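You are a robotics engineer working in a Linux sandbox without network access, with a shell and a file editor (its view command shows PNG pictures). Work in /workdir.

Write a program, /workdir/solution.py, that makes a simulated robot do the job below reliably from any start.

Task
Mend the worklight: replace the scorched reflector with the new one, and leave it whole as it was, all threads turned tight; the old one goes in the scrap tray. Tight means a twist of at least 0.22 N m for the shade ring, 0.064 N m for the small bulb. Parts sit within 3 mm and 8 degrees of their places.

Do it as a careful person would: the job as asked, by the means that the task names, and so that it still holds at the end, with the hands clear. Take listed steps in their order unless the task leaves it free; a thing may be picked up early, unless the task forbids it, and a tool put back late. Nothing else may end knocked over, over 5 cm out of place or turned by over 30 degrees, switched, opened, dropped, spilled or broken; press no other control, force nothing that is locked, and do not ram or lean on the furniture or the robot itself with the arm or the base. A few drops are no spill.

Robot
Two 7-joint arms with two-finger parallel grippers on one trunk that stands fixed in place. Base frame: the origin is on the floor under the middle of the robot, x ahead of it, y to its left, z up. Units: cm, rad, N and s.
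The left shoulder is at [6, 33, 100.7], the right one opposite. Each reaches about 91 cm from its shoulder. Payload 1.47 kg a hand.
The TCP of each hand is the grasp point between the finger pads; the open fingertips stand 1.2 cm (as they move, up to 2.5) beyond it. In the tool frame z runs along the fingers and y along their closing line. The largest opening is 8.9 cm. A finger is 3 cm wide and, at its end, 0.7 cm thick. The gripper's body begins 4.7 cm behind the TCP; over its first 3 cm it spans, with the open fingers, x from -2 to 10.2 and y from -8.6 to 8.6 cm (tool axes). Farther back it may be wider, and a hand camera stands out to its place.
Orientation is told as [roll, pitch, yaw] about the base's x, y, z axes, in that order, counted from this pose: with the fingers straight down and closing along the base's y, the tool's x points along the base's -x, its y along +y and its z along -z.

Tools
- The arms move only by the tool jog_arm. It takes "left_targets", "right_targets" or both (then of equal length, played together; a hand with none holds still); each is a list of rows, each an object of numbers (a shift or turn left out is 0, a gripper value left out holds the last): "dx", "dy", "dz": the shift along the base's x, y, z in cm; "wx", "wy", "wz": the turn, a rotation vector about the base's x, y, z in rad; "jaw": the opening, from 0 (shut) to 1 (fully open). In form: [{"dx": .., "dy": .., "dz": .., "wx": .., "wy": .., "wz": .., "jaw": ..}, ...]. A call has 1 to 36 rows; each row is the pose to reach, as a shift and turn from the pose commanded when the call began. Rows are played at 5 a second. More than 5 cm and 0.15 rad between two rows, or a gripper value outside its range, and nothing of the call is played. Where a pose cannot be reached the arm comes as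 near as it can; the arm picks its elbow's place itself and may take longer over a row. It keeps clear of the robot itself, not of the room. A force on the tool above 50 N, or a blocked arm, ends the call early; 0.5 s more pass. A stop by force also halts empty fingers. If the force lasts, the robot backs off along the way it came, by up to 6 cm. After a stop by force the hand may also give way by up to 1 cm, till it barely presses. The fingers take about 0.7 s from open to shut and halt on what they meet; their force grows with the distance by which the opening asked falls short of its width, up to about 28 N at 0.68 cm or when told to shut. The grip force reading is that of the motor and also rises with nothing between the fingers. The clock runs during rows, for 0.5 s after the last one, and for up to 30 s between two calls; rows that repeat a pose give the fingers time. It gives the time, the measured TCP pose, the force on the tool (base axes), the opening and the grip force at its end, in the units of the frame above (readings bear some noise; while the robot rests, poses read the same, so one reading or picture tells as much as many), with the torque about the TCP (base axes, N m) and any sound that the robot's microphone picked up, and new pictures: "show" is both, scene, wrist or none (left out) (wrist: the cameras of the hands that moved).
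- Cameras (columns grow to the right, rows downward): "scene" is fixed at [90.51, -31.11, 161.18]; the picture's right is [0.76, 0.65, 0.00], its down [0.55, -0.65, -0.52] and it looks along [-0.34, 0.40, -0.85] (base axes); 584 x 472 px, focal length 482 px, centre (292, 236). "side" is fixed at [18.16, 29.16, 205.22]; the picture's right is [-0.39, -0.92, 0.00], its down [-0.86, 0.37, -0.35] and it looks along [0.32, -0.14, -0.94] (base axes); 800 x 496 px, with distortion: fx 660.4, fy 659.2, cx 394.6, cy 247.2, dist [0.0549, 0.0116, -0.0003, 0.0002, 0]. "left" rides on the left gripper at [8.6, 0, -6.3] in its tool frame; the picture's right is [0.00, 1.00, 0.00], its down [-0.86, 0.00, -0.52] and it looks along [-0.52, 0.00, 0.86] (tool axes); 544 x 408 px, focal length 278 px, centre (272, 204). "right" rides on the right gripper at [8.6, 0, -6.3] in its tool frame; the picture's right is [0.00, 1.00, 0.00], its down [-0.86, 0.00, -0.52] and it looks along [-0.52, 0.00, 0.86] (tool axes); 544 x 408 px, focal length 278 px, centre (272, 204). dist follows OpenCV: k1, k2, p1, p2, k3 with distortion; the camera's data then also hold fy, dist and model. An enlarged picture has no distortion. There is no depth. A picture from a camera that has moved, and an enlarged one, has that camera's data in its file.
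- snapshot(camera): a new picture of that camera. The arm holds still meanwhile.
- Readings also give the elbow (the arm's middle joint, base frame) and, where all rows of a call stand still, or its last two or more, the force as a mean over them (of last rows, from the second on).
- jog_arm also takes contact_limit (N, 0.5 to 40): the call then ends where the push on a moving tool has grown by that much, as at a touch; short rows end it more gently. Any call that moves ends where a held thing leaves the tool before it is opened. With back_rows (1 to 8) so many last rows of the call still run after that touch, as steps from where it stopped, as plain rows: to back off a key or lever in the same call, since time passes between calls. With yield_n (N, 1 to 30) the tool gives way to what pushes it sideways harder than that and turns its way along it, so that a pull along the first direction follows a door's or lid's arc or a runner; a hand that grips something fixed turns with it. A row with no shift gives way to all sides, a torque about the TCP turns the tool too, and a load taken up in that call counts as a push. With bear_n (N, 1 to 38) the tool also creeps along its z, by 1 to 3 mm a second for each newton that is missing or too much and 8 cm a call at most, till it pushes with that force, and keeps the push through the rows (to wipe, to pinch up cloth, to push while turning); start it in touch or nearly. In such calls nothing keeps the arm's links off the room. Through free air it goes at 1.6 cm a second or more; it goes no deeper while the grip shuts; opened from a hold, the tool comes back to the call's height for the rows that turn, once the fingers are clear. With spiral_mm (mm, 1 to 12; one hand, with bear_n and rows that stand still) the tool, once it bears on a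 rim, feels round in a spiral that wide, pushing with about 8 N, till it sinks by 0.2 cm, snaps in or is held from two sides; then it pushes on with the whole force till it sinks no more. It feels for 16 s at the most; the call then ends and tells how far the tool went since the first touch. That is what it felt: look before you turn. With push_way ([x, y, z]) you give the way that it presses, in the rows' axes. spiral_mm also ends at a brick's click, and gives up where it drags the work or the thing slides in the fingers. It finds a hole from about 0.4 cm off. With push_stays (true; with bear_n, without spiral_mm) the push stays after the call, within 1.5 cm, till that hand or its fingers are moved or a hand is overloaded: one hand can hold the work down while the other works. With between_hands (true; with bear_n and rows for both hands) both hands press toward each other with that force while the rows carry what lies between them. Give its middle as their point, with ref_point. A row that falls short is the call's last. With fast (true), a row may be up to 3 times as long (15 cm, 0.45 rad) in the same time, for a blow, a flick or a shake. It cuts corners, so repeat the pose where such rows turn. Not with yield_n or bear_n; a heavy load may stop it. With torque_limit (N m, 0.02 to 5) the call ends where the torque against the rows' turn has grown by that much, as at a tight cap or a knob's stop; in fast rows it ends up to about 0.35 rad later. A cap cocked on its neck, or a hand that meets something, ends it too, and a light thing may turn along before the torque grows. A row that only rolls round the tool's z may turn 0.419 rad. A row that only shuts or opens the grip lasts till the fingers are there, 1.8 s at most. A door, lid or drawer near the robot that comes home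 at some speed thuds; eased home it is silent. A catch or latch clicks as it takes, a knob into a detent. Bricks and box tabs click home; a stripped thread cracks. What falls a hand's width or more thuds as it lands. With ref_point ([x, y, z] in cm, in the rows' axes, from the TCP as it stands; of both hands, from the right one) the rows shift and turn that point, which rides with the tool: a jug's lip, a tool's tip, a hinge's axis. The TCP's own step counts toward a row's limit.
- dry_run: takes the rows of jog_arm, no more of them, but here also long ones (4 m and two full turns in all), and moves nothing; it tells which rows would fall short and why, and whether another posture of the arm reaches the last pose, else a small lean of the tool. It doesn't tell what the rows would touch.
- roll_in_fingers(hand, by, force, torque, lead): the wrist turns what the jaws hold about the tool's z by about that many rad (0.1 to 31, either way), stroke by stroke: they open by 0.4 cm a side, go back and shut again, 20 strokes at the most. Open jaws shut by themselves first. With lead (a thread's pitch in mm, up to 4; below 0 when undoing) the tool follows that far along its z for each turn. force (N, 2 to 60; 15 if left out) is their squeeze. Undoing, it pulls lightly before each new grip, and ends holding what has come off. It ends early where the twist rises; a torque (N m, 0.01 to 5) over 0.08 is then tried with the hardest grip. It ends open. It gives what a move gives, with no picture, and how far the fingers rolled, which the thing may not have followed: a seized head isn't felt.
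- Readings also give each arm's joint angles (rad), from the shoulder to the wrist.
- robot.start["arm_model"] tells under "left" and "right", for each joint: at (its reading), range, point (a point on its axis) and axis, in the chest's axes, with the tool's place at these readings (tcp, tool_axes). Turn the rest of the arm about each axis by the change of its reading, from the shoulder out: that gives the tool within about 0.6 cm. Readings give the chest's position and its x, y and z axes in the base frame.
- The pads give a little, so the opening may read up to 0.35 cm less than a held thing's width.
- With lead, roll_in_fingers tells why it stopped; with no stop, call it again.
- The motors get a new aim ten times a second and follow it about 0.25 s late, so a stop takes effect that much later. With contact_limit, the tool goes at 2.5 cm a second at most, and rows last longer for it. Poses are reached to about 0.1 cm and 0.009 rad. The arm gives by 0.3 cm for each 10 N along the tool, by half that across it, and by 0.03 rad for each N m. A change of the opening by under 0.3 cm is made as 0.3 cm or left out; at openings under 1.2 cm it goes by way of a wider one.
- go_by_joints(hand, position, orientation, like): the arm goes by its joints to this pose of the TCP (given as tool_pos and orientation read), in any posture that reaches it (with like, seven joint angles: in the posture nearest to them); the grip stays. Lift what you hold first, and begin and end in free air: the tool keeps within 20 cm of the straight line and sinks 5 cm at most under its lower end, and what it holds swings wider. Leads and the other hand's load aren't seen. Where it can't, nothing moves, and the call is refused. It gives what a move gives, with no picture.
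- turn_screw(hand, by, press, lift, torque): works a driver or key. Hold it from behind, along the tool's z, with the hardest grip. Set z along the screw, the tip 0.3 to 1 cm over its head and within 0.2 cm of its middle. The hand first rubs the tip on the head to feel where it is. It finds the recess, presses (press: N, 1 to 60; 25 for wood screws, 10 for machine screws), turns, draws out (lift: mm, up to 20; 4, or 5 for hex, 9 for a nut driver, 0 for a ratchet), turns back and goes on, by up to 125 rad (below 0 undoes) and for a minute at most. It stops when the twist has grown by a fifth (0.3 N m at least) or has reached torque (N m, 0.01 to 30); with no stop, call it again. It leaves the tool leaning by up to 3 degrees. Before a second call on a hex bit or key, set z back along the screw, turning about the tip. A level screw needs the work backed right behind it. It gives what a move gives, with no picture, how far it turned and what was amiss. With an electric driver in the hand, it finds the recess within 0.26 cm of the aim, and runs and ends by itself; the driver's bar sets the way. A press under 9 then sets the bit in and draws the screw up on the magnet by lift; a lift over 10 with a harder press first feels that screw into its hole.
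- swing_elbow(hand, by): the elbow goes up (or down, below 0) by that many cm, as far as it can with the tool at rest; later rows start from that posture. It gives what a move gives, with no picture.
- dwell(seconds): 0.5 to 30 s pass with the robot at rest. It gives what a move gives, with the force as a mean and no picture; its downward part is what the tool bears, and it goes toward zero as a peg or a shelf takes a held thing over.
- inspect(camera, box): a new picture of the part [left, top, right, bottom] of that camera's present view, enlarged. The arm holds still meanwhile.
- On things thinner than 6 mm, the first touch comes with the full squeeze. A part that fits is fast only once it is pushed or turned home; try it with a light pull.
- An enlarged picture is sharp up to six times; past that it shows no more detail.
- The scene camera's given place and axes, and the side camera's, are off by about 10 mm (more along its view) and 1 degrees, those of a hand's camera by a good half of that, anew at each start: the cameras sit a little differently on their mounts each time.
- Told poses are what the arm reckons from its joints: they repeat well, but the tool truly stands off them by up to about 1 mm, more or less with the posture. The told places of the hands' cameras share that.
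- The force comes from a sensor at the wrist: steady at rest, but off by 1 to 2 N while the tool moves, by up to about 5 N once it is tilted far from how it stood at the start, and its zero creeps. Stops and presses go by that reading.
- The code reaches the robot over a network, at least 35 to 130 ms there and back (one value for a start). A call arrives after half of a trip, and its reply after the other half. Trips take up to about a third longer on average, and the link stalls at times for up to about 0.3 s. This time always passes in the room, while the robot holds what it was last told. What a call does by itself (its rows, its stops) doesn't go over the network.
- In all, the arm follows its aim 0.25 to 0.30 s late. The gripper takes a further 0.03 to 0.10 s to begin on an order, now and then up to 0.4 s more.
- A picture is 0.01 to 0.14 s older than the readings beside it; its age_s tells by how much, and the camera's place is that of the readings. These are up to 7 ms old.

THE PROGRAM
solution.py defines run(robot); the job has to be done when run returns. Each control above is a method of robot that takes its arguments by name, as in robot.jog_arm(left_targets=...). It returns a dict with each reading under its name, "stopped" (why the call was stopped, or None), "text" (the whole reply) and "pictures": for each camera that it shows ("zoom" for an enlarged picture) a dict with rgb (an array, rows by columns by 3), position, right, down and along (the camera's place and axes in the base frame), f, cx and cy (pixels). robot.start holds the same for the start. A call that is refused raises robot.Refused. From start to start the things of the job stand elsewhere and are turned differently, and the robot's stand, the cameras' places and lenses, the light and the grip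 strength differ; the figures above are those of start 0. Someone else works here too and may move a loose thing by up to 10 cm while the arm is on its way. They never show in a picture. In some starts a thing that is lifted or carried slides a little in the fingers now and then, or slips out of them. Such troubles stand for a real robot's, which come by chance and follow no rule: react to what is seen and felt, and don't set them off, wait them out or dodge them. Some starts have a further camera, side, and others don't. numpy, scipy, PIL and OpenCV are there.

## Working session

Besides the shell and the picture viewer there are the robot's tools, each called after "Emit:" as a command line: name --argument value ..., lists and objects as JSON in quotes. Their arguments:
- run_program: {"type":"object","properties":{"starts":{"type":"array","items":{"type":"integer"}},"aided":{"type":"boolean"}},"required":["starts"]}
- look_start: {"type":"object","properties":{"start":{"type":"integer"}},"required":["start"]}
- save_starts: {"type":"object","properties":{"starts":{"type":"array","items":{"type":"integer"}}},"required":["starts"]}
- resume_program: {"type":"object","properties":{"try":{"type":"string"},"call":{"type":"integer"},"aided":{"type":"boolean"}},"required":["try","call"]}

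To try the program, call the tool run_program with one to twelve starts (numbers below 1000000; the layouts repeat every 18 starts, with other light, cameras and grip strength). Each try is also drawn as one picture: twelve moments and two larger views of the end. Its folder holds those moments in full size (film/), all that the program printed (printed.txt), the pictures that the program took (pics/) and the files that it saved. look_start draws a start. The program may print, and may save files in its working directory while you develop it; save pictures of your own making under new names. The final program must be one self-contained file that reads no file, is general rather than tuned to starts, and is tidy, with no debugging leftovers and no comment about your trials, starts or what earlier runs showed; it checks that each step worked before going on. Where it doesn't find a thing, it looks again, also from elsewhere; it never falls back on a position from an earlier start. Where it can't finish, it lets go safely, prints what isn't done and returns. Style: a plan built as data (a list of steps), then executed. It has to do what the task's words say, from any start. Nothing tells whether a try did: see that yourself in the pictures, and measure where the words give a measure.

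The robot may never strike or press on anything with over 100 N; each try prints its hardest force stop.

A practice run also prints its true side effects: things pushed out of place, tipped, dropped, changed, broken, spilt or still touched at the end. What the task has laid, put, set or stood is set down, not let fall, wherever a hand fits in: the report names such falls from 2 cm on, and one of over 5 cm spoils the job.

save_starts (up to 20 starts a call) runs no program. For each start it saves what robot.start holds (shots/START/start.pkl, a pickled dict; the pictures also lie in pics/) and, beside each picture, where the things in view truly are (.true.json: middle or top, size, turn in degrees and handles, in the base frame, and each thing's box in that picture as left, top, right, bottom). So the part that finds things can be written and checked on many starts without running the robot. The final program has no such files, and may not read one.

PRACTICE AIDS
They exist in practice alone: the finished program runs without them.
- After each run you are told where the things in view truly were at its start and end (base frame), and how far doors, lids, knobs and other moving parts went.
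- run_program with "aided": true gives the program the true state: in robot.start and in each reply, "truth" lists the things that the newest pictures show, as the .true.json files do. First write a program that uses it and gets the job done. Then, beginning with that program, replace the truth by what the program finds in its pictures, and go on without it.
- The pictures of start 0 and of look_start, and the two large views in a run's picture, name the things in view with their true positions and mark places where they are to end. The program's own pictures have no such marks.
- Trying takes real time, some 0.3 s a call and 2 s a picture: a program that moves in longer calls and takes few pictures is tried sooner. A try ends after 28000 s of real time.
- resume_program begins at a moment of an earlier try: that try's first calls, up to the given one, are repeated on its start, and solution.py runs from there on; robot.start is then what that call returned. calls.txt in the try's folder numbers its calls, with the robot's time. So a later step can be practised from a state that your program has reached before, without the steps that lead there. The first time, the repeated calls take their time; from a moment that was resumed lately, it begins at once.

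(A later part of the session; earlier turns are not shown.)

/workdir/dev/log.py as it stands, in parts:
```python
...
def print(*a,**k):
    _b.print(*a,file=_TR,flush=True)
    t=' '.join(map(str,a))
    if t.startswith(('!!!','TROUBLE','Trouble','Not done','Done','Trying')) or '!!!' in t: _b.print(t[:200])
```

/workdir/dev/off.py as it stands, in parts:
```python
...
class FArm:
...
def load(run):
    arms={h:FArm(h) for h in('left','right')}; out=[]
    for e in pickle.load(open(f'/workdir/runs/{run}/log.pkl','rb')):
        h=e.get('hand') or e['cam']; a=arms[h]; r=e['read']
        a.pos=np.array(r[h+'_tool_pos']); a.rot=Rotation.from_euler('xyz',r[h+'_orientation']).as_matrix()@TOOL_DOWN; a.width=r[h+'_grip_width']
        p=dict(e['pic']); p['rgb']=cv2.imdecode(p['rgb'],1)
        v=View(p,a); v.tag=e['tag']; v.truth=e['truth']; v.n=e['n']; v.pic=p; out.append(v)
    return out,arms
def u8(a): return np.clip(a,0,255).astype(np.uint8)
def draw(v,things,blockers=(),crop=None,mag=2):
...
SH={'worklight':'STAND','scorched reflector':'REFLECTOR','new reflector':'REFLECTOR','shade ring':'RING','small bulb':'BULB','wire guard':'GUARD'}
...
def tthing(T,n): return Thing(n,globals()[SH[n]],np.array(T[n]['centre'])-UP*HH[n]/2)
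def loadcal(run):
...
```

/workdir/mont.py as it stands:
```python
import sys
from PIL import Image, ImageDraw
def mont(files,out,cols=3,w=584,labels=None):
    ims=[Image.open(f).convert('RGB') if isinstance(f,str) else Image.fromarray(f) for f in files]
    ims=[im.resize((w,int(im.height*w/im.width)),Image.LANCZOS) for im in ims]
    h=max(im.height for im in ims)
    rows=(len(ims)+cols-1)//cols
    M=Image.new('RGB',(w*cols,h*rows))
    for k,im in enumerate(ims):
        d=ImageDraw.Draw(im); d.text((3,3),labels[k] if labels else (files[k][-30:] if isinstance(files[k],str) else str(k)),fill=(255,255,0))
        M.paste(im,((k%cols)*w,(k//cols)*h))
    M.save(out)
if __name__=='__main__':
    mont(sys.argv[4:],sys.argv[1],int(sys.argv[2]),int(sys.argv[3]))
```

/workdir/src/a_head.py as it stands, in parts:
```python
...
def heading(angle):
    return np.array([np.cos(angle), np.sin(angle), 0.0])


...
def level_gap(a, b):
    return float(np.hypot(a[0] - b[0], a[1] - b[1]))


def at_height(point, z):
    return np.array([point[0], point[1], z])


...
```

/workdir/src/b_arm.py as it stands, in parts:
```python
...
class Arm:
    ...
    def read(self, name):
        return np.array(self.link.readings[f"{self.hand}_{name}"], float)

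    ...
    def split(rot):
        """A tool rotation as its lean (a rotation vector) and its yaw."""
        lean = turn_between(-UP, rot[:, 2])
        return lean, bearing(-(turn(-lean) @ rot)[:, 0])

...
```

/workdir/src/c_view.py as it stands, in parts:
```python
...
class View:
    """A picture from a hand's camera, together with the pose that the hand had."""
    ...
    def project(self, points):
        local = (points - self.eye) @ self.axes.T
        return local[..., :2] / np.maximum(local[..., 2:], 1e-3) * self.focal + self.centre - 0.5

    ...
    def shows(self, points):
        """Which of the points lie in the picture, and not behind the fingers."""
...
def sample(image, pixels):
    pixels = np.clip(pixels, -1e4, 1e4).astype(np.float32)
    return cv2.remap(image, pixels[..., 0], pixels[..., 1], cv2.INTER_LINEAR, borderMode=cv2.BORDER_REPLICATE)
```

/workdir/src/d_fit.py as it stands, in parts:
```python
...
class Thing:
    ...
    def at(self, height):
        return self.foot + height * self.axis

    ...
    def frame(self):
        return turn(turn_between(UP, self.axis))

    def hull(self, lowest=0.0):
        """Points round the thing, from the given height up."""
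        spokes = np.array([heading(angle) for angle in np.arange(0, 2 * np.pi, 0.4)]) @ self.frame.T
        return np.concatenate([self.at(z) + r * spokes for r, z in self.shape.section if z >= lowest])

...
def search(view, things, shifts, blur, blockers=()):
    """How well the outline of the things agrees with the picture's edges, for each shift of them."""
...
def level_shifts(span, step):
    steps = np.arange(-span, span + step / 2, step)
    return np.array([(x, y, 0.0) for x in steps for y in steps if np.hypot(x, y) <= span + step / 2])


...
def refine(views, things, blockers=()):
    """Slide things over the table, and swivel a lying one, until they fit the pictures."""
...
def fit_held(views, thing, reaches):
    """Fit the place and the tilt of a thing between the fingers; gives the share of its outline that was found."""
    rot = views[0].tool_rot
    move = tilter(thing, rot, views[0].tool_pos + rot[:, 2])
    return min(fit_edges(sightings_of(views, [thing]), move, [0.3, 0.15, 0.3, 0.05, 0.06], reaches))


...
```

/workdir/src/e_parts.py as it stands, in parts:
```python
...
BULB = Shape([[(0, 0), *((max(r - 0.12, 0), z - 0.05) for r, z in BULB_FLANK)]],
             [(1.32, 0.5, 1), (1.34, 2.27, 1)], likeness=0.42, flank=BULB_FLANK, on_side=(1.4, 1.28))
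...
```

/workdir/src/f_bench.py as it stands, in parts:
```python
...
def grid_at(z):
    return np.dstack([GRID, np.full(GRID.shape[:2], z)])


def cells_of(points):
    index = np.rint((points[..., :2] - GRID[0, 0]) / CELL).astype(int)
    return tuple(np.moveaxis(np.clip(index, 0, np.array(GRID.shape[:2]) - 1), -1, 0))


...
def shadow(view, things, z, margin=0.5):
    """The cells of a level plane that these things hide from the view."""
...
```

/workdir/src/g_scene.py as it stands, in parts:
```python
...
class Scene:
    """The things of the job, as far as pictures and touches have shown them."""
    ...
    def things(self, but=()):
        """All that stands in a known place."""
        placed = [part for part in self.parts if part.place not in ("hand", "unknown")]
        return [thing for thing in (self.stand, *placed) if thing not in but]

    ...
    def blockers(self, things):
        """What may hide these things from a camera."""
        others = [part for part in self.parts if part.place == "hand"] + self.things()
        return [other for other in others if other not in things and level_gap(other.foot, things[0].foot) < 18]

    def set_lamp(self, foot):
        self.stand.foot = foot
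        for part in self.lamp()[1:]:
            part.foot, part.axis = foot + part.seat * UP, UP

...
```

View /workdir/v/a.png

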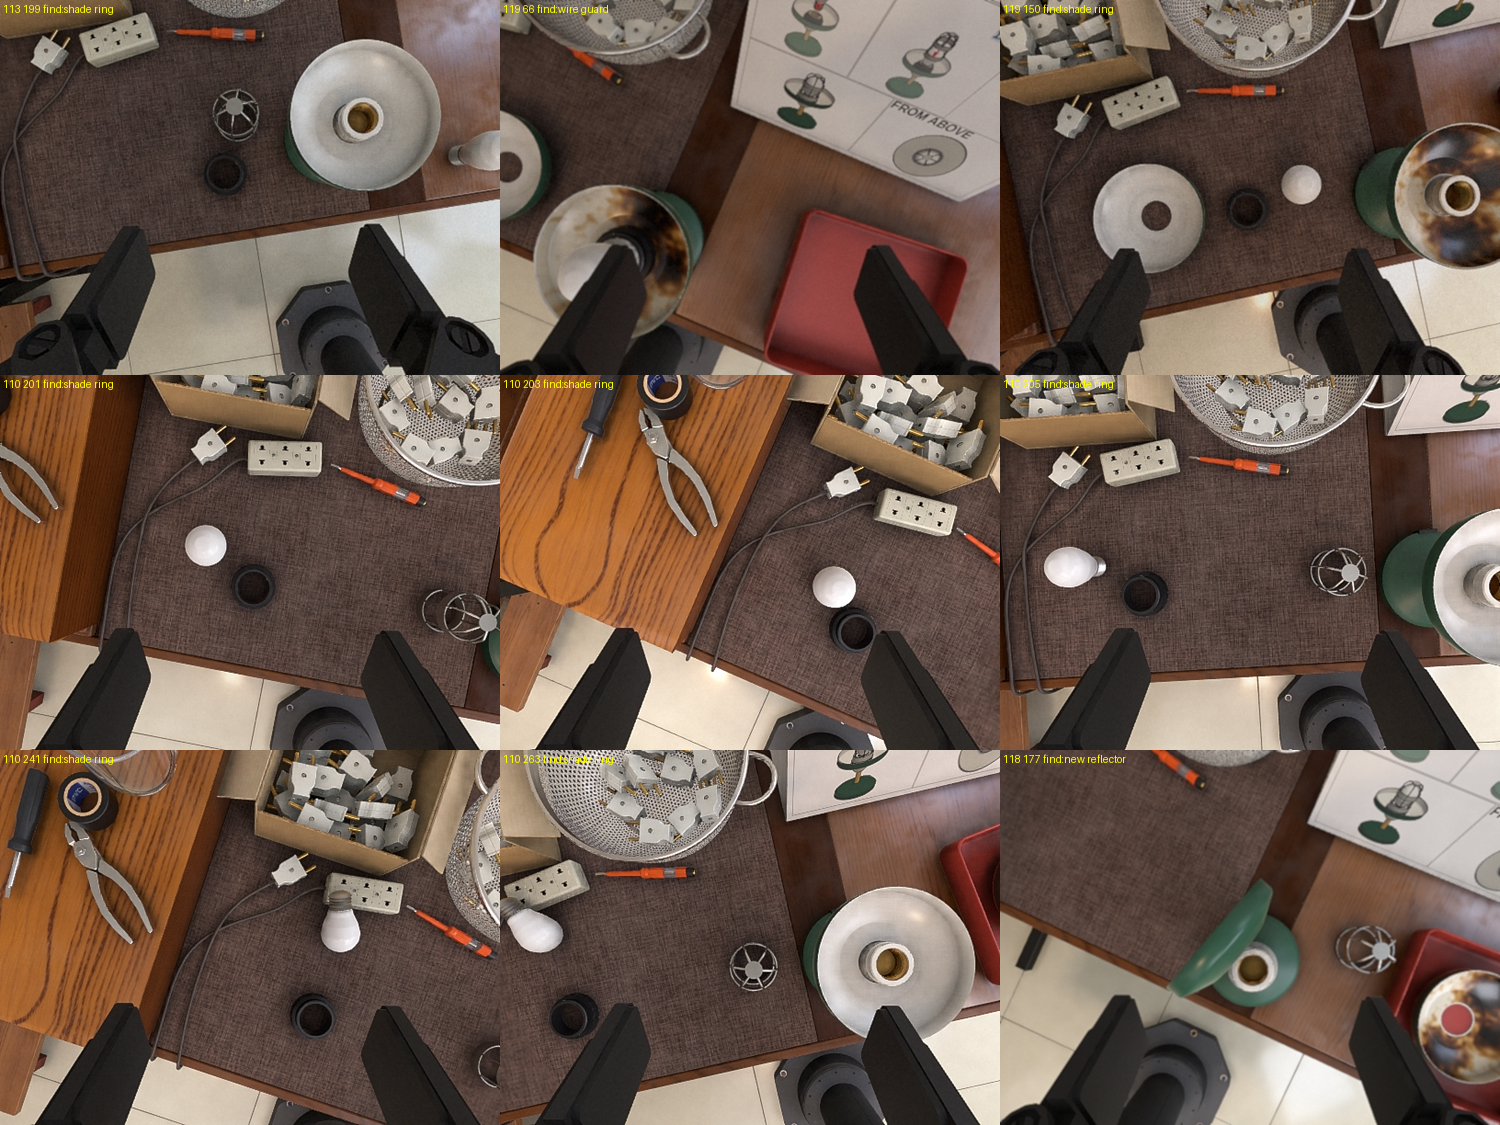

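```bash
cd /workdir && cat > dev/mkset.py <<'EOF'
exec(open('/workdir/dev/off.py').read())
import re
S=[]
for r in sorted(os.listdir('/workdir/runs')):
    if r[:3] not in ('033','034','035','038','039') or not os.path.exists(f'/workdir/runs/{r}/mounts.pkl'): continue
    V,arms=loadcal(r)
    for v in V:
        if v.focal<280 and (v.tag.startswith(('find','sight','aim'))):
            p=dict(v.pic); p['rgb']=cv2.imencode('.png',u8(v.rgb))[1]
            S.append(dict(run=r,n=v.n,tag=v.tag,pic=p,hand=v.arm.hand,mount=v.arm.mount,pos=v.tool_pos,rot=v.tool_rot,w=v.opening,truth=v.truth,T={k:t for k,t in v.T.items() if k in SH or 'tray' in k}))
pickle.dump(S,open('/workdir/dev/set.pkl','wb')); print(len(S))
EOF
cat >> dev/off.py <<'EOF'
def mkview(e):
    a=FArm(e['hand']); a.pos,a.rot,a.width,a.mount=e['pos'],e['rot'],e['w'],e['mount']
    p=dict(e['pic']); p['rgb']=cv2.imdecode(p['rgb'],1); return View(p,a)
def mkscene(e):
    sc=Scene(); T=e['T']; sc.set_lamp(tthing(T,'worklight').foot)
    for p in sc.parts:
        t=T.get(p.name)
        if not t: p.place='unknown'; continue
        p.foot=tthing(T,p.name).foot
        p.place='unknown' if t['tilt']>8 else 'table' if p.foot[2]<72.8 else 'lamp' if level_gap(p.foot,sc.stand.foot)<.5 and p.foot[2]<72+p.entry+.3 else 'unknown'
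    return sc
EOF
time python dev/mkset.py
cat > dev/t21.py <<'EOF'
exec(open('/workdir/dev/off.py').read())
S=pickle.load(open('/workdir/dev/set.pkl','rb')); R={}
for e in S:
    if not e['tag'].startswith('sight'): continue
    name=e['tag'].split(':')[1]; sc=mkscene(e); p=[p for p in sc.parts if p.name==name][0]
    if p.place!='table' or name not in e['truth'] or level_gap(p.foot,e['pos'])>p.aside+2.5: continue
    v=mkview(e); s=search(v,[p],level_shifts(.6,.2),.13,sc.blockers([p])).max()
    R.setdefault(name,[]).append((round(float(s),2),e['run'],e['n']))
for k,L in R.items():
    L.sort(); print(k,len(L),np.percentile([l[0] for l in L],[5,25,50]),L[:7])
EOF
time python dev/t21.py
```

```text
1414
wire guard 141 [0.39 0.47 0.51] [(0.34, '038_start116', 278), (0.34, '039_start116', 337), (0.36, '035_start103', 287), (0.36, '035_start73', 296), (0.38, '033_start48', 292), (0.38, '038_start119', 284), (0.39, '035_start77', 291)]
small bulb 138 [0.64 0.71 0.75] [(0.56, '033_start44', 226), (0.58, '035_start74', 264), (0.59, '038_start110', 241), (0.6, '033_start23', 89), (0.61, '033_start23', 238), (0.62, '039_start116', 288), (0.64, '033_start23', 235)]
shade ring 123 [0.631 0.675 0.72 ] [(0.41, '039_start110', 195), (0.6, '035_start74', 222), (0.61, '033_start52', 183), (0.61, '039_start115', 184), (0.63, '035_start75', 125), (0.63, '035_start77', 196), (0.63, '039_start113', 130)]
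scorched reflector 46 [0.762 0.83  0.85 ] [(0.72, '038_start113', 152), (0.76, '038_start115', 154), (0.76, '039_start120', 163), (0.77, '035_start99', 150), (0.78, '038_start116', 147), (0.8, '033_start48', 145), (0.81, '035_start77', 157)]
new reflector 98 [0.687 0.76  0.84 ] [(0.58, '035_start74', 178), (0.65, '035_start103', 161), (0.67, '035_start74', 190), (0.67, '035_start77', 168), (0.67, '039_start76', 160), (0.69, '035_start99', 160), (0.7, '033_start23', 163)]
real	0m35.823s
user	0m33.528s
sys	0m2.303s

real	0m19.668s
user	0m17.676s
sys	0m2.139s
```

```bash
cd /workdir && cat > dev/t22.py <<'EOF'
exec(open('/workdir/dev/off.py').read())
S=pickle.load(open('/workdir/dev/set.pkl','rb')); out=[]
for a in sys.argv[1].split():
    r,n=a.split(':'); e=[e for e in S if e['run']==r and e['n']==int(n)][0]; sc=mkscene(e); v=mkview(e)
    p=[p for p in sc.parts if p.name==e['tag'].split(':')[1]][0]; refine([v],[p]); out.append(draw(v,[p],sc.blockers([p]),mag=1))
mont(out,'/workdir/v/a.png',3,480)
EOF
python dev/t22.py "039_start110:195 038_start116:278 035_start103:287"; grep -n -B12 -A3 'Trouble: the small' runs/039_start110/trace.txt | sed 's/  */ /g' | cut -c1-170
```

```text
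227-CHECK_HOLD small bul@[66.03 49.39 75.01] hand err[-0.03 -0.01 -0.02] tilt 3/0 hold [3.19 0.02 4.89] [-51.72 -0.69] 
228- #218 jog_ l t550 [66.04, 49.22, 90.6] [0.003, -0.597, 1.601] F [-1.1, 0.7, -0.7] T -0.11 w 4.4 j7 -1.356 
229- #219 jog_ l t553 [61.82, 38.01, 90.57] [-0.009, -0.546, -3.048] F [-1.8, -1.0, -0.7] T -0.09 w 4.4 j7 -0.075 
230- #220 jog_ l t558 [61.81, 37.91, 80.92] [-0.009, -0.545, -3.049] F [-1.2, -1.0, -0.3] T -0.08 w 4.4 j7 -0.086 {'contact_limit': 5} 
231-CHECK_HOLD small bul@[61.98 37.89 75.1 ] hand err[ 0.01 -0.09 -0.03] tilt 1/3 hold [3.16 0.08 4.89] [-50.98 -1.15] 
232- #223 jog_ l t559 [61.78, 38.05, 80.86] [-0.01, -0.536, -3.047] F [-1.3, -1.2, -0.4] T -0.1 w 4.4 j7 -0.087 
233- #224 jog_ l t561 [61.81, 38.01, 78.5] [-0.012, -0.534, -3.056] F [-1.1, -1.0, -0.2] T -0.09 w 4.4 j7 -0.108 {'contact_limit': 3} 
234- #225 jog_ l t562 [61.79, 38.01, 78.33] [-0.012, -0.536, -3.048] F [-1.1, -1.2, -0.3] T -0.11 w 4.4 j7 -0.101 
235- #226 jog_ l t564 [61.74, 38.01, 77.91] [-0.012, -0.536, -3.048] F [-1.3, -0.9, 0.4] T -0.1 w 4.4 j7 -0.101 {'contact_limit': 2} ['stopped in row 7 (left hand): the f
236-LOWER small bul@[61.96 38.01 72.09] hand err[-0.04 -0.08 0.06] tilt 0/4 0.1 
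237- #227 jog_ l t566 [61.74, 37.98, 77.91] [-0.012, -0.536, -3.046] F [-1.44, -1.12, 0.15] T -0.11 w 6.24 j7 -0.101 
238- #228 jog_ l t567 [61.76, 37.98, 83.66] [-0.012, -0.536, -3.046] F [-1.3, -1.3, -0.7] T -0.11 w 6.24 j7 -0.094 
239:Trouble: the small bulb is no longer where it was.
240-TRUTH worklight [61.9, 7.0, 77.3] t0 y-89.0 | scorched [64.9, -18.0, 73.9] t0 y-26.0 | new refle [61.9, 7.1, 81.9] t0 y36.0 | shade rin [62.1, 43.1, 72.9] t0 y36.0 | 
241- #231 jog_ l t568 [61.79, 37.97, 83.68] [-0.012, -0.534, -3.046] F [-1.28, -1.42, -0.21] T -0.13 w 7.72 j7 -0.094 
242- #232 jog_ l t570 [61.76, 37.99, 87.07] [-0.012, -0.534, -3.046] F [-1.0, -1.3, -0.1] T -0.12 w 7.72 j7 -0.091 
```

View /workdir/v/a.png

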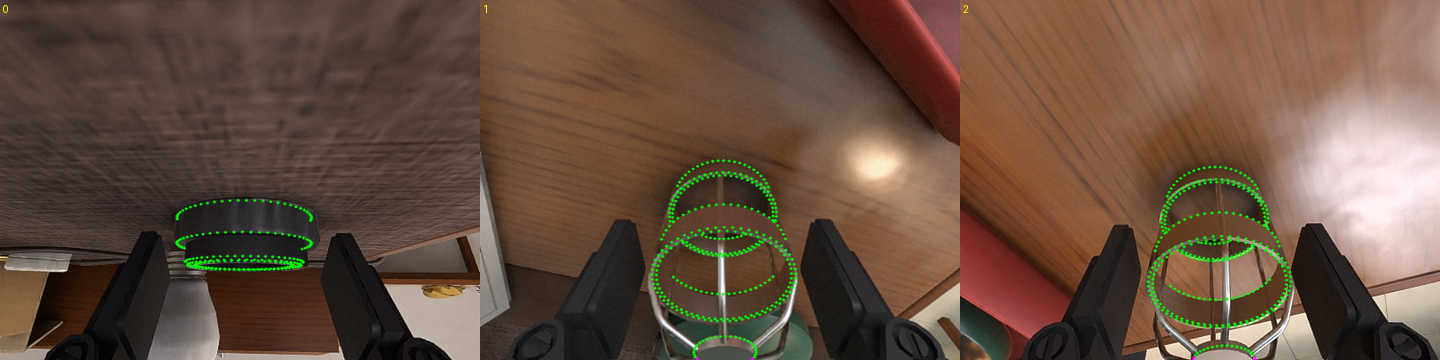

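```bash
cd /workdir && cat > dev/t23.py <<'EOF'
exec(open('/workdir/dev/off.py').read())
from multiprocessing import Pool
cv2.setNumThreads(1)
S=pickle.load(open('/workdir/dev/set.pkl','rb'))
def contrast(v,t):
    sp=np.array([heading(a) for a in np.arange(0,2*np.pi,.3)])
    on=np.concatenate([t.at(z)+r*sp@t.frame.T for r,z in (np.mean(p,0) for p in t.shape.pieces)])
    off=at_height(t.at(t.shape.height/2),72)+(t.shape.radius+2)*sp
    a,b=(np.median(sample(v.tones,v.project(p)[None]).mean(-1)) for p in (on,off))
    return a-b
def one(e):
    out=[]; v=mkview(e)
    for nm in ('ring','bulb','guard'):
        sc=mkscene(e); p=getattr(sc,nm)
        if p.place!='table' or p.name not in e['truth']: continue
        true=p.foot.copy(); p.place='unknown'
        if not v.shows(p.hull()).mean()>.8: continue
        tile=np.array([(x,y,0) for x in np.arange(-3,3.1,.25) for y in np.arange(-3,3.1,.25)]); M=grid_at(72)[::12,::12].reshape(-1,3)
        sh=shadow(v,sc.things(),72+p.shape.height/2,0); G=[]
        for m in M[v.shows(M)&(np.linalg.norm(M-v.eye,axis=1)<60)]:
            g=Thing('',p.shape,m); s=search(v,[g],tile,.16); g.foot=m+tile[s.argmax()]; G.append((s.max(),g))
        G.sort(key=lambda x:-x[0])
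        for rank,(s0,g) in enumerate(G[:25]):
            refine([v],[g]); s=search(v,[g],np.zeros((1,3)),.16)[0]
            ov=min(level_gap(g.foot,o.foot)-o.shape.radius-p.shape.radius for o in sc.things() if o.foot[2]<73)
            out.append((nm,e['run'],e['n'],rank,s0,s,contrast(v,g),level_gap(g.foot,true),bool(sh[cells_of(g.foot)]),ov,level_gap(true,v.eye),g.foot[:2]))
    return out
E=[e for e in S if e['tag'].startswith('find:')]+[e for e in S if e['tag'].startswith('find_tray')][::3]
print(len(E))
with Pool(2) as P: R=sum(P.map(one,E,1),[])
pickle.dump(R,open('/workdir/dev/t23.pkl','wb'))
EOF
time python dev/t23.py; cat > dev/t24.py <<'EOF'
import pickle,numpy as np,cv2
R=pickle.load(open('/workdir/dev/t23.pkl','rb')); im=np.full((500,1500,3),255,np.uint8)
for k,nm in enumerate(('ring','bulb','guard')):
    L=[r for r in R if r[0]==nm]; views={r[1:3] for r in L}; hit={r[1:3] for r in L if r[7]<1}
    print(nm,len(views),'views; true in top25:',len(hit),'ranks',sorted(min(r[3] for r in L if r[1:3]==h and r[7]<1) for h in hit)[-8:],[ (h,round([r[10] for r in L if r[1:3]==h][0])) for h in views-hit][:6])
    for x in np.arange(0,1.01,.1): cv2.line(im,(k*500+int(x*490),0),(k*500+int(x*490),500),(220,220,220))
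    for y in np.arange(-1,1.6,.5): cv2.line(im,(k*500,int(300-y*170)),(k*500+490,int(300-y*170)),(0,0,0) if y==0 else (220,220,220))
    for r in sorted(L,key=lambda r:-r[7]):
        c=(0,160,0) if r[7]<1 else (0,200,255) if r[7]<3 else (255,150,150) if (r[8] or r[9]<-.5) else (0,0,255)
        cv2.circle(im,(k*500+int(r[5]*490),int(300-r[6]*170)),2,c,-1)
cv2.imwrite('/workdir/v/a.png',im)
EOF
python dev/t24.py
```

```text
100
ring 34 views; true in top25: 34 ranks [0, 0, 0, 0, 0, 0, 1, 2] []
bulb 25 views; true in top25: 25 ranks [0, 0, 0, 0, 0, 1, 2, 2] []
guard 61 views; true in top25: 61 ranks [0, 0, 0, 0, 0, 0, 0, 0] []
real	2m40.406s
user	4m58.634s
sys	0m18.869s
```

View /workdir/v/a.png

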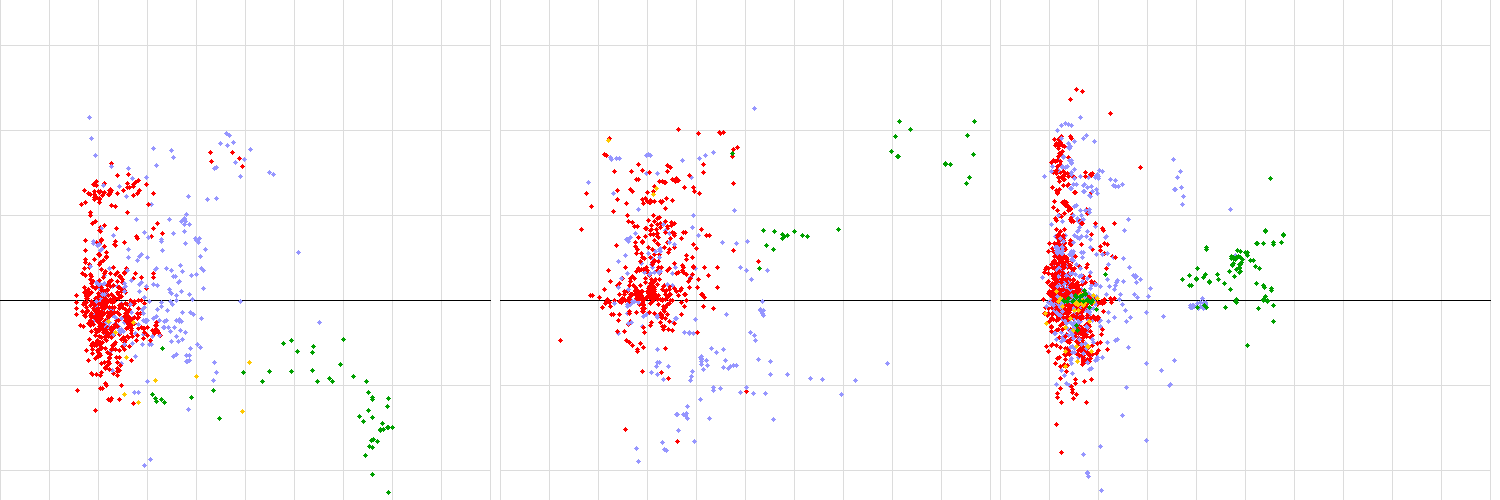

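```bash
cd /workdir && sed -n '/FAULT low wire/,/FAULT low scor/p' runs/039_start115/trace.txt | sed 's/  */ /g' | grep -E '^[A-Z!]|roll' | cut -c1-250 | grep -vE '^(MAKE|SIGHT)'; echo; sed -n '/FAULT high shade/,/FAULT high scor/p' runs/039_start116/trace.txt | sed 's/  */ /g' | grep -E '^[A-Z!]|roll' | cut -c1-280 | grep -vE '^(MAKE|SIGHT)' | head -12
```

```text
!!! FAULT low wire guard
CHECK_HOLD wire guar@[64.58 5.81 86.96] hand err[-0.04 0.01 0.08] tilt 0/0 hold [-0.05 -0.03 6.91] [-0.42 0.18] 
CHECK_HOLD wire guar@[66.99 45.02 75.01] hand err[0.09 0.03 0.04] tilt 0/0 hold [0.03 0. 6.93] [-0.45 0.08] 
LOWER wire guar@[67.03 45.03 72.05] hand err[0.11 0.03 0.08] tilt 0/0 0.02 
LET_GO wire guar@[67.02 45.06 72.03] table err[0.12 0.06 0.05] tilt 0/0 
CHOOSE_GRIP small bul@[64.58 5.77 80.63] lamp err[-0.02 0.07 0. ] tilt 0/0 left [0. 0. 5.4] [ 0. 0. -1.] 
 #79 roll l t246 [64.58, 5.72, 86.94] [-0.012, -0.007, -0.775] F [-0.22, 0.35, -0.04] T 0.0 w 6.36 j7 2.674 {'by': -30, 'force': 15, 'lead': -3.06} ['fingers rolled: -15.359', 'strokes: 6']
FIT_HEIGHT small bul@[64.62 5.75 81.6 ] lamp err[0.02 0.05 0.07] tilt 0/0 0.97 
 #84 roll l t262 [64.54, 5.76, 87.68] [-0.001, 0.0, -0.611] F [-0.3, 0.5, -0.4] T 0.0 w 4.39 j7 2.833 {'by': -30, 'force': 15, 'lead': -3.06} ['fingers rolled: -2.967', 'strokes: 2', 'stopped: it has come off its thread and is still held']
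UNSCREW small bul@[64.62 5.75 81.6 ] lamp err[ 0.02 0.05 -0.53] tilt 0/0 ??? 
!!! FAULT low small bulb
CHECK_HOLD small bul@[65.91 3.94 84.2 ] hand err[ 0.33 -0.52 0.21] tilt 26/2 ??? hold [-2.14 -0.67 7.47] [41.23 12.29] 
CHECK_HOLD small bul@[77.14 16.01 75.02] hand err[-0.39 0.33 -0.01] tilt 1/24 ??? hold [-2.02 -0.67 7.49] [40.39 12.05] 
LOWER small bul@[76.99 15.89 72.1 ] hand err[-0.41 0.31 0.08] tilt 0/23 ??? 0.07 
Trouble: the small bulb is no longer where it was.
TRUTH worklight [64.5, 5.7, 77.3] t0 y-105.0 | scorched [64.5, 5.7, 81.9] t0 y-105.0 | new refle [65.4, 25.8, 73.5] t0 y90.0 | shade rin [64.5, 5.7, 81.5] t0 y-105.0 | small bul [75.3, 15.9, 73.8] t80 y48.0 | wire guar [66.9, 45.0, 75.6] t0 y-63.0
HUNT small bul@[78.21 13.49 73.31] table err[ 0.13 -0.1 0.13] tilt 80/80 1.0 cpu21
FIND small bul@[78.21 13.49 73.31] table err[ 0.13 -0.1 0.13] tilt 80/80 cpu22
CHOOSE_GRIP small bul@[78.21 13.49 73.31] table err[ 0.13 -0.1 0.13] tilt 80/80 
CHOOSE_GRIP new refle@[65.65 25.93 72.03] table err[0.25 0.13 0.03] tilt 0/0 left [0. 6.65 3.9 ] [ 0. 0. -1.] 
CHOOSE_GRIP new refle@[65.65 25.93 72.03] table err[0.25 0.13 0.03] tilt 0/0 left [0. 6.65 3.9 ] [ 0. 0. -1.] 
CHECK_HOLD new refle@[65.21 25.71 74.9 ] hand err[ 0.01 -0.04 0.09] tilt 2/2 hold [-0.12 6.56 4.11] [-0.19 3.33] 
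CHECK_HOLD new refle@[71.04 30.96 74.97] hand err[ 0.04 -0.16 0.07] tilt 1/1 hold [-0.11 6.57 4.18] [-0.22 4.34] 
LOWER new refle@[71.02 31.06 72.02] hand err[ 0.01 -0.13 -0.08] tilt 0/2 -0.01 
LET_GO new refle@[71.07 31.03 72.03] table err[ 0.07 -0.07 0.03] tilt 0/0 
CHOOSE_GRIP small bul@[78.21 13.49 73.31] table err[ 0.13 -0.1 0.13] tilt 80/80 
CHOOSE_GRIP shade rin@[64.62 5.76 80.63] lamp err[0.12 0.06 0.08] tilt 0/0 left [0. 0. 2.3] [ 0. 0. -1.] 
 #143 roll l t431 [64.52, 5.67, 83.55] [0.002, -0.009, -0.623] F [0.02, 0.76, -0.33] T -0.01 w 7.09 j7 2.786 {'by': -30, 'force': 20, 'lead': -2.125} ['fingers rolled: -15.533', 'strokes: 6']
FIT_HEIGHT shade rin@[64.57 5.68 81.3 ] lamp err[ 0.07 -0.02 0.05] tilt 0/0 0.67 
 #148 roll l t460 [64.46, 5.79, 84.33] [-0.003, -0.002, -0.611] F [-0.1, 0.5, -0.4] T 0.0 w 5.8 j7 2.796 {'by': -30, 'force': 20, 'lead': -2.125} ['fingers rolled: -6.109', 'strokes: 3', 'stopped: it has come off its thread and is still held']
UNSCREW shade rin@[64.57 5.68 81.3 ] lamp err[ 0.07 -0.02 -0.55] tilt 0/0 ??? 
!!! FAULT low shade ring
Trouble: the shade ring is not in the hand as it should be.
TRUTH worklight [64.5, 5.7, 77.3] t0 y-105.0 | scorched [64.5, 5.7, 81.9] t0 y-105.0 | new refle [71.0, 31.1, 73.5] t0 y116.0 | shade rin [64.5, 5.7, 82.3] t0 y56.0 | small bul [75.3, 15.9, 73.8] t80 y48.0 | wire guar [66.9, 45.0, 75.6] t0 y-63.0
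FIT_HEIGHT shade rin@[64.54 5.67 81.12] unknown err[ 0.04 -0.03 -0.23] tilt 0/0 0.49 
SPOT_ON_LAMP shade rin@[64.54 5.67 81.12] lamp err[ 0.04 -0.03 -0.23] tilt 0/0 1.0 
FIND shade rin@[64.54 5.67 81.12] lamp err[ 0.04 -0.03 -0.23] tilt 0/0 
CHOOSE_GRIP shade rin@[64.54 5.67 81.12] lamp err[ 0.04 -0.03 -0.23] tilt 0/0 left [0. 0. 2.3] [ 0. 0. -1.] 
 #168 roll l t500 [64.7, 5.91, 84.2] [0.0, -0.005, -0.611] F [0.2, 0.4, -0.3] T 0.0 w 5.64 j7 2.756 {'by': -30, 'force': 20, 'lead': -2.125} ['fingers rolled: -2.985', 'strokes: 3', 'stopped: it has come off its thread and is still held']
UNSCREW shade rin@[64.3 5.75 81.12] lamp err[-0.2 -0.25 -1.03] tilt 0/0 ??? 
CHECK_HOLD shade rin@[64.55 5.98 85.23] hand err[ 0.06 -0.02 0.08] tilt 0/0 hold [0.16 0.01 1.99] [-0.82 0.1 ] 
CHECK_HOLD shade rin@[62.03 20.05 75.04] hand err[0.03 0.04 0.09] tilt 0/0 hold [ 0.13 -0.02 1.95] [-0.9 -0.14] 
LOWER shade rin@[61.98 20.06 72.26] hand err[-0.01 0.06 0.11] tilt 0/0 0.23 
LET_GO shade rin@[62. 20.05 72.03] table err[0. 0.05 0.08] tilt 0/0 
FIND_TRAY [ 72. -20.5 72.03] -11 true ([72.4, -20.8, 73.7], -102.0) 
CHOOSE_GRIP scorched @[64.3 5.75 80.43] lamp err[-0.3 -0.15 0.03] tilt 0/0 right [0. 6.65 3.9 ] [ 0. 0. -1.] 
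!!! FAULT low scorched reflector

!!! FAULT high shade ring
Trouble: the shade ring is not in the hand as it should be.
TRUTH worklight [57.2, 4.5, 77.3] t0 y-87.0 | scorched [57.2, 4.4, 81.9] t0 y-87.0 | new refle [55.2, 26.5, 73.5] t0 y-88.0 | shade rin [57.2, 4.5, 82.3] t0 y-64.0 | small bul [61.0, 42.8, 75.7] t0 y-14.0 | wire guar [60.8, -9.1, 75.6] t0 y-117.0
FIT_HEIGHT shade rin@[57.37 4.57 81.45] unknown err[0.17 0.07 0.1 ] tilt 0/0 0.71 
SPOT_ON_LAMP shade rin@[57.37 4.57 81.45] lamp err[0.17 0.07 0.1 ] tilt 0/0 1.0 
FIND shade rin@[57.37 4.57 81.45] lamp err[0.17 0.07 0.1 ] tilt 0/0 
CHOOSE_GRIP shade rin@[57.37 4.57 81.45] lamp err[0.17 0.07 0.1 ] tilt 0/0 left [0. 0. 2.3] [ 0. 0. -1.] 
 #141 roll l t406 [57.48, 4.76, 84.48] [-0.003, -0.005, -0.327] F [0.3, 0.1, -0.2] T -0.02 w 5.64 j7 2.916 {'by': -30, 'force': 20, 'lead': -2.125} ['fingers rolled: -3.334', 'strokes: 3', 'stopped: it has come off its thread and is still held']
UNSCREW shade rin@[57.22 4.69 81.45] lamp err[ 0.12 -0.01 -0.6 ] tilt 0/1 ??? 
CHECK_HOLD shade rin@[57.25 4.87 85.19] hand err[0.16 0.16 0.24] tilt 0/1 hold [0.2 0.07 2.16] [-1.22 -0.25] 
CHECK_HOLD shade rin@[52.92 40.16 75.18] hand err[0.02 0.25 0.23] tilt 0/1 hold [ 0.14 -0. 2.12] [-1.42 0.2 ] 
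LOWER shade rin@[53.03 40.02 72.24] hand err[0.02 0.22 0.19] tilt 0/0 0.1 
```

```bash
cd /workdir && cat > dev/t25.py <<'EOF'
exec(open('/workdir/dev/off.py').read())
V,arms=loadcal('039_start115'); W=[v for v in V if v.tag=='check_hold:small bulb']; out=[]
for v in W[:2]:
    t=v.T['small bulb']; b=tthing(v.T,'small bulb'); s=fit_held([v],b,[.35,.25,.2,.12]); print(v.n,v.focal,t['tilt'],'true-start',s,(b.foot-v.tool_pos)@v.tool_rot,b.axis); out.append(draw(v,[b],mag=1))
    b=Thing('',BULB,v.tool_pos+v.tool_rot@[-2.14,-.67,7.47],v.tool_rot@[.41,.12,-.9]); s=fit_held([v],b,[.35,.25,.2,.12]); print('   wrong',s); out.append(draw(v,[b],mag=1))
mont(out,'/workdir/v/a.png',4,380)
EOF
python dev/t25.py
```

```text
89 277.8 2 true-start 0.7564144582719733 [-0.207 -0.021  8.029] [-0.025  0.024  0.999]
   wrong 0.6230291251295478
90 858.7 2 true-start 0.8050559725666813 [-0.176 -0.013  8.061] [-0.014  0.015  1.   ]
   wrong 0.6419456128007363
```

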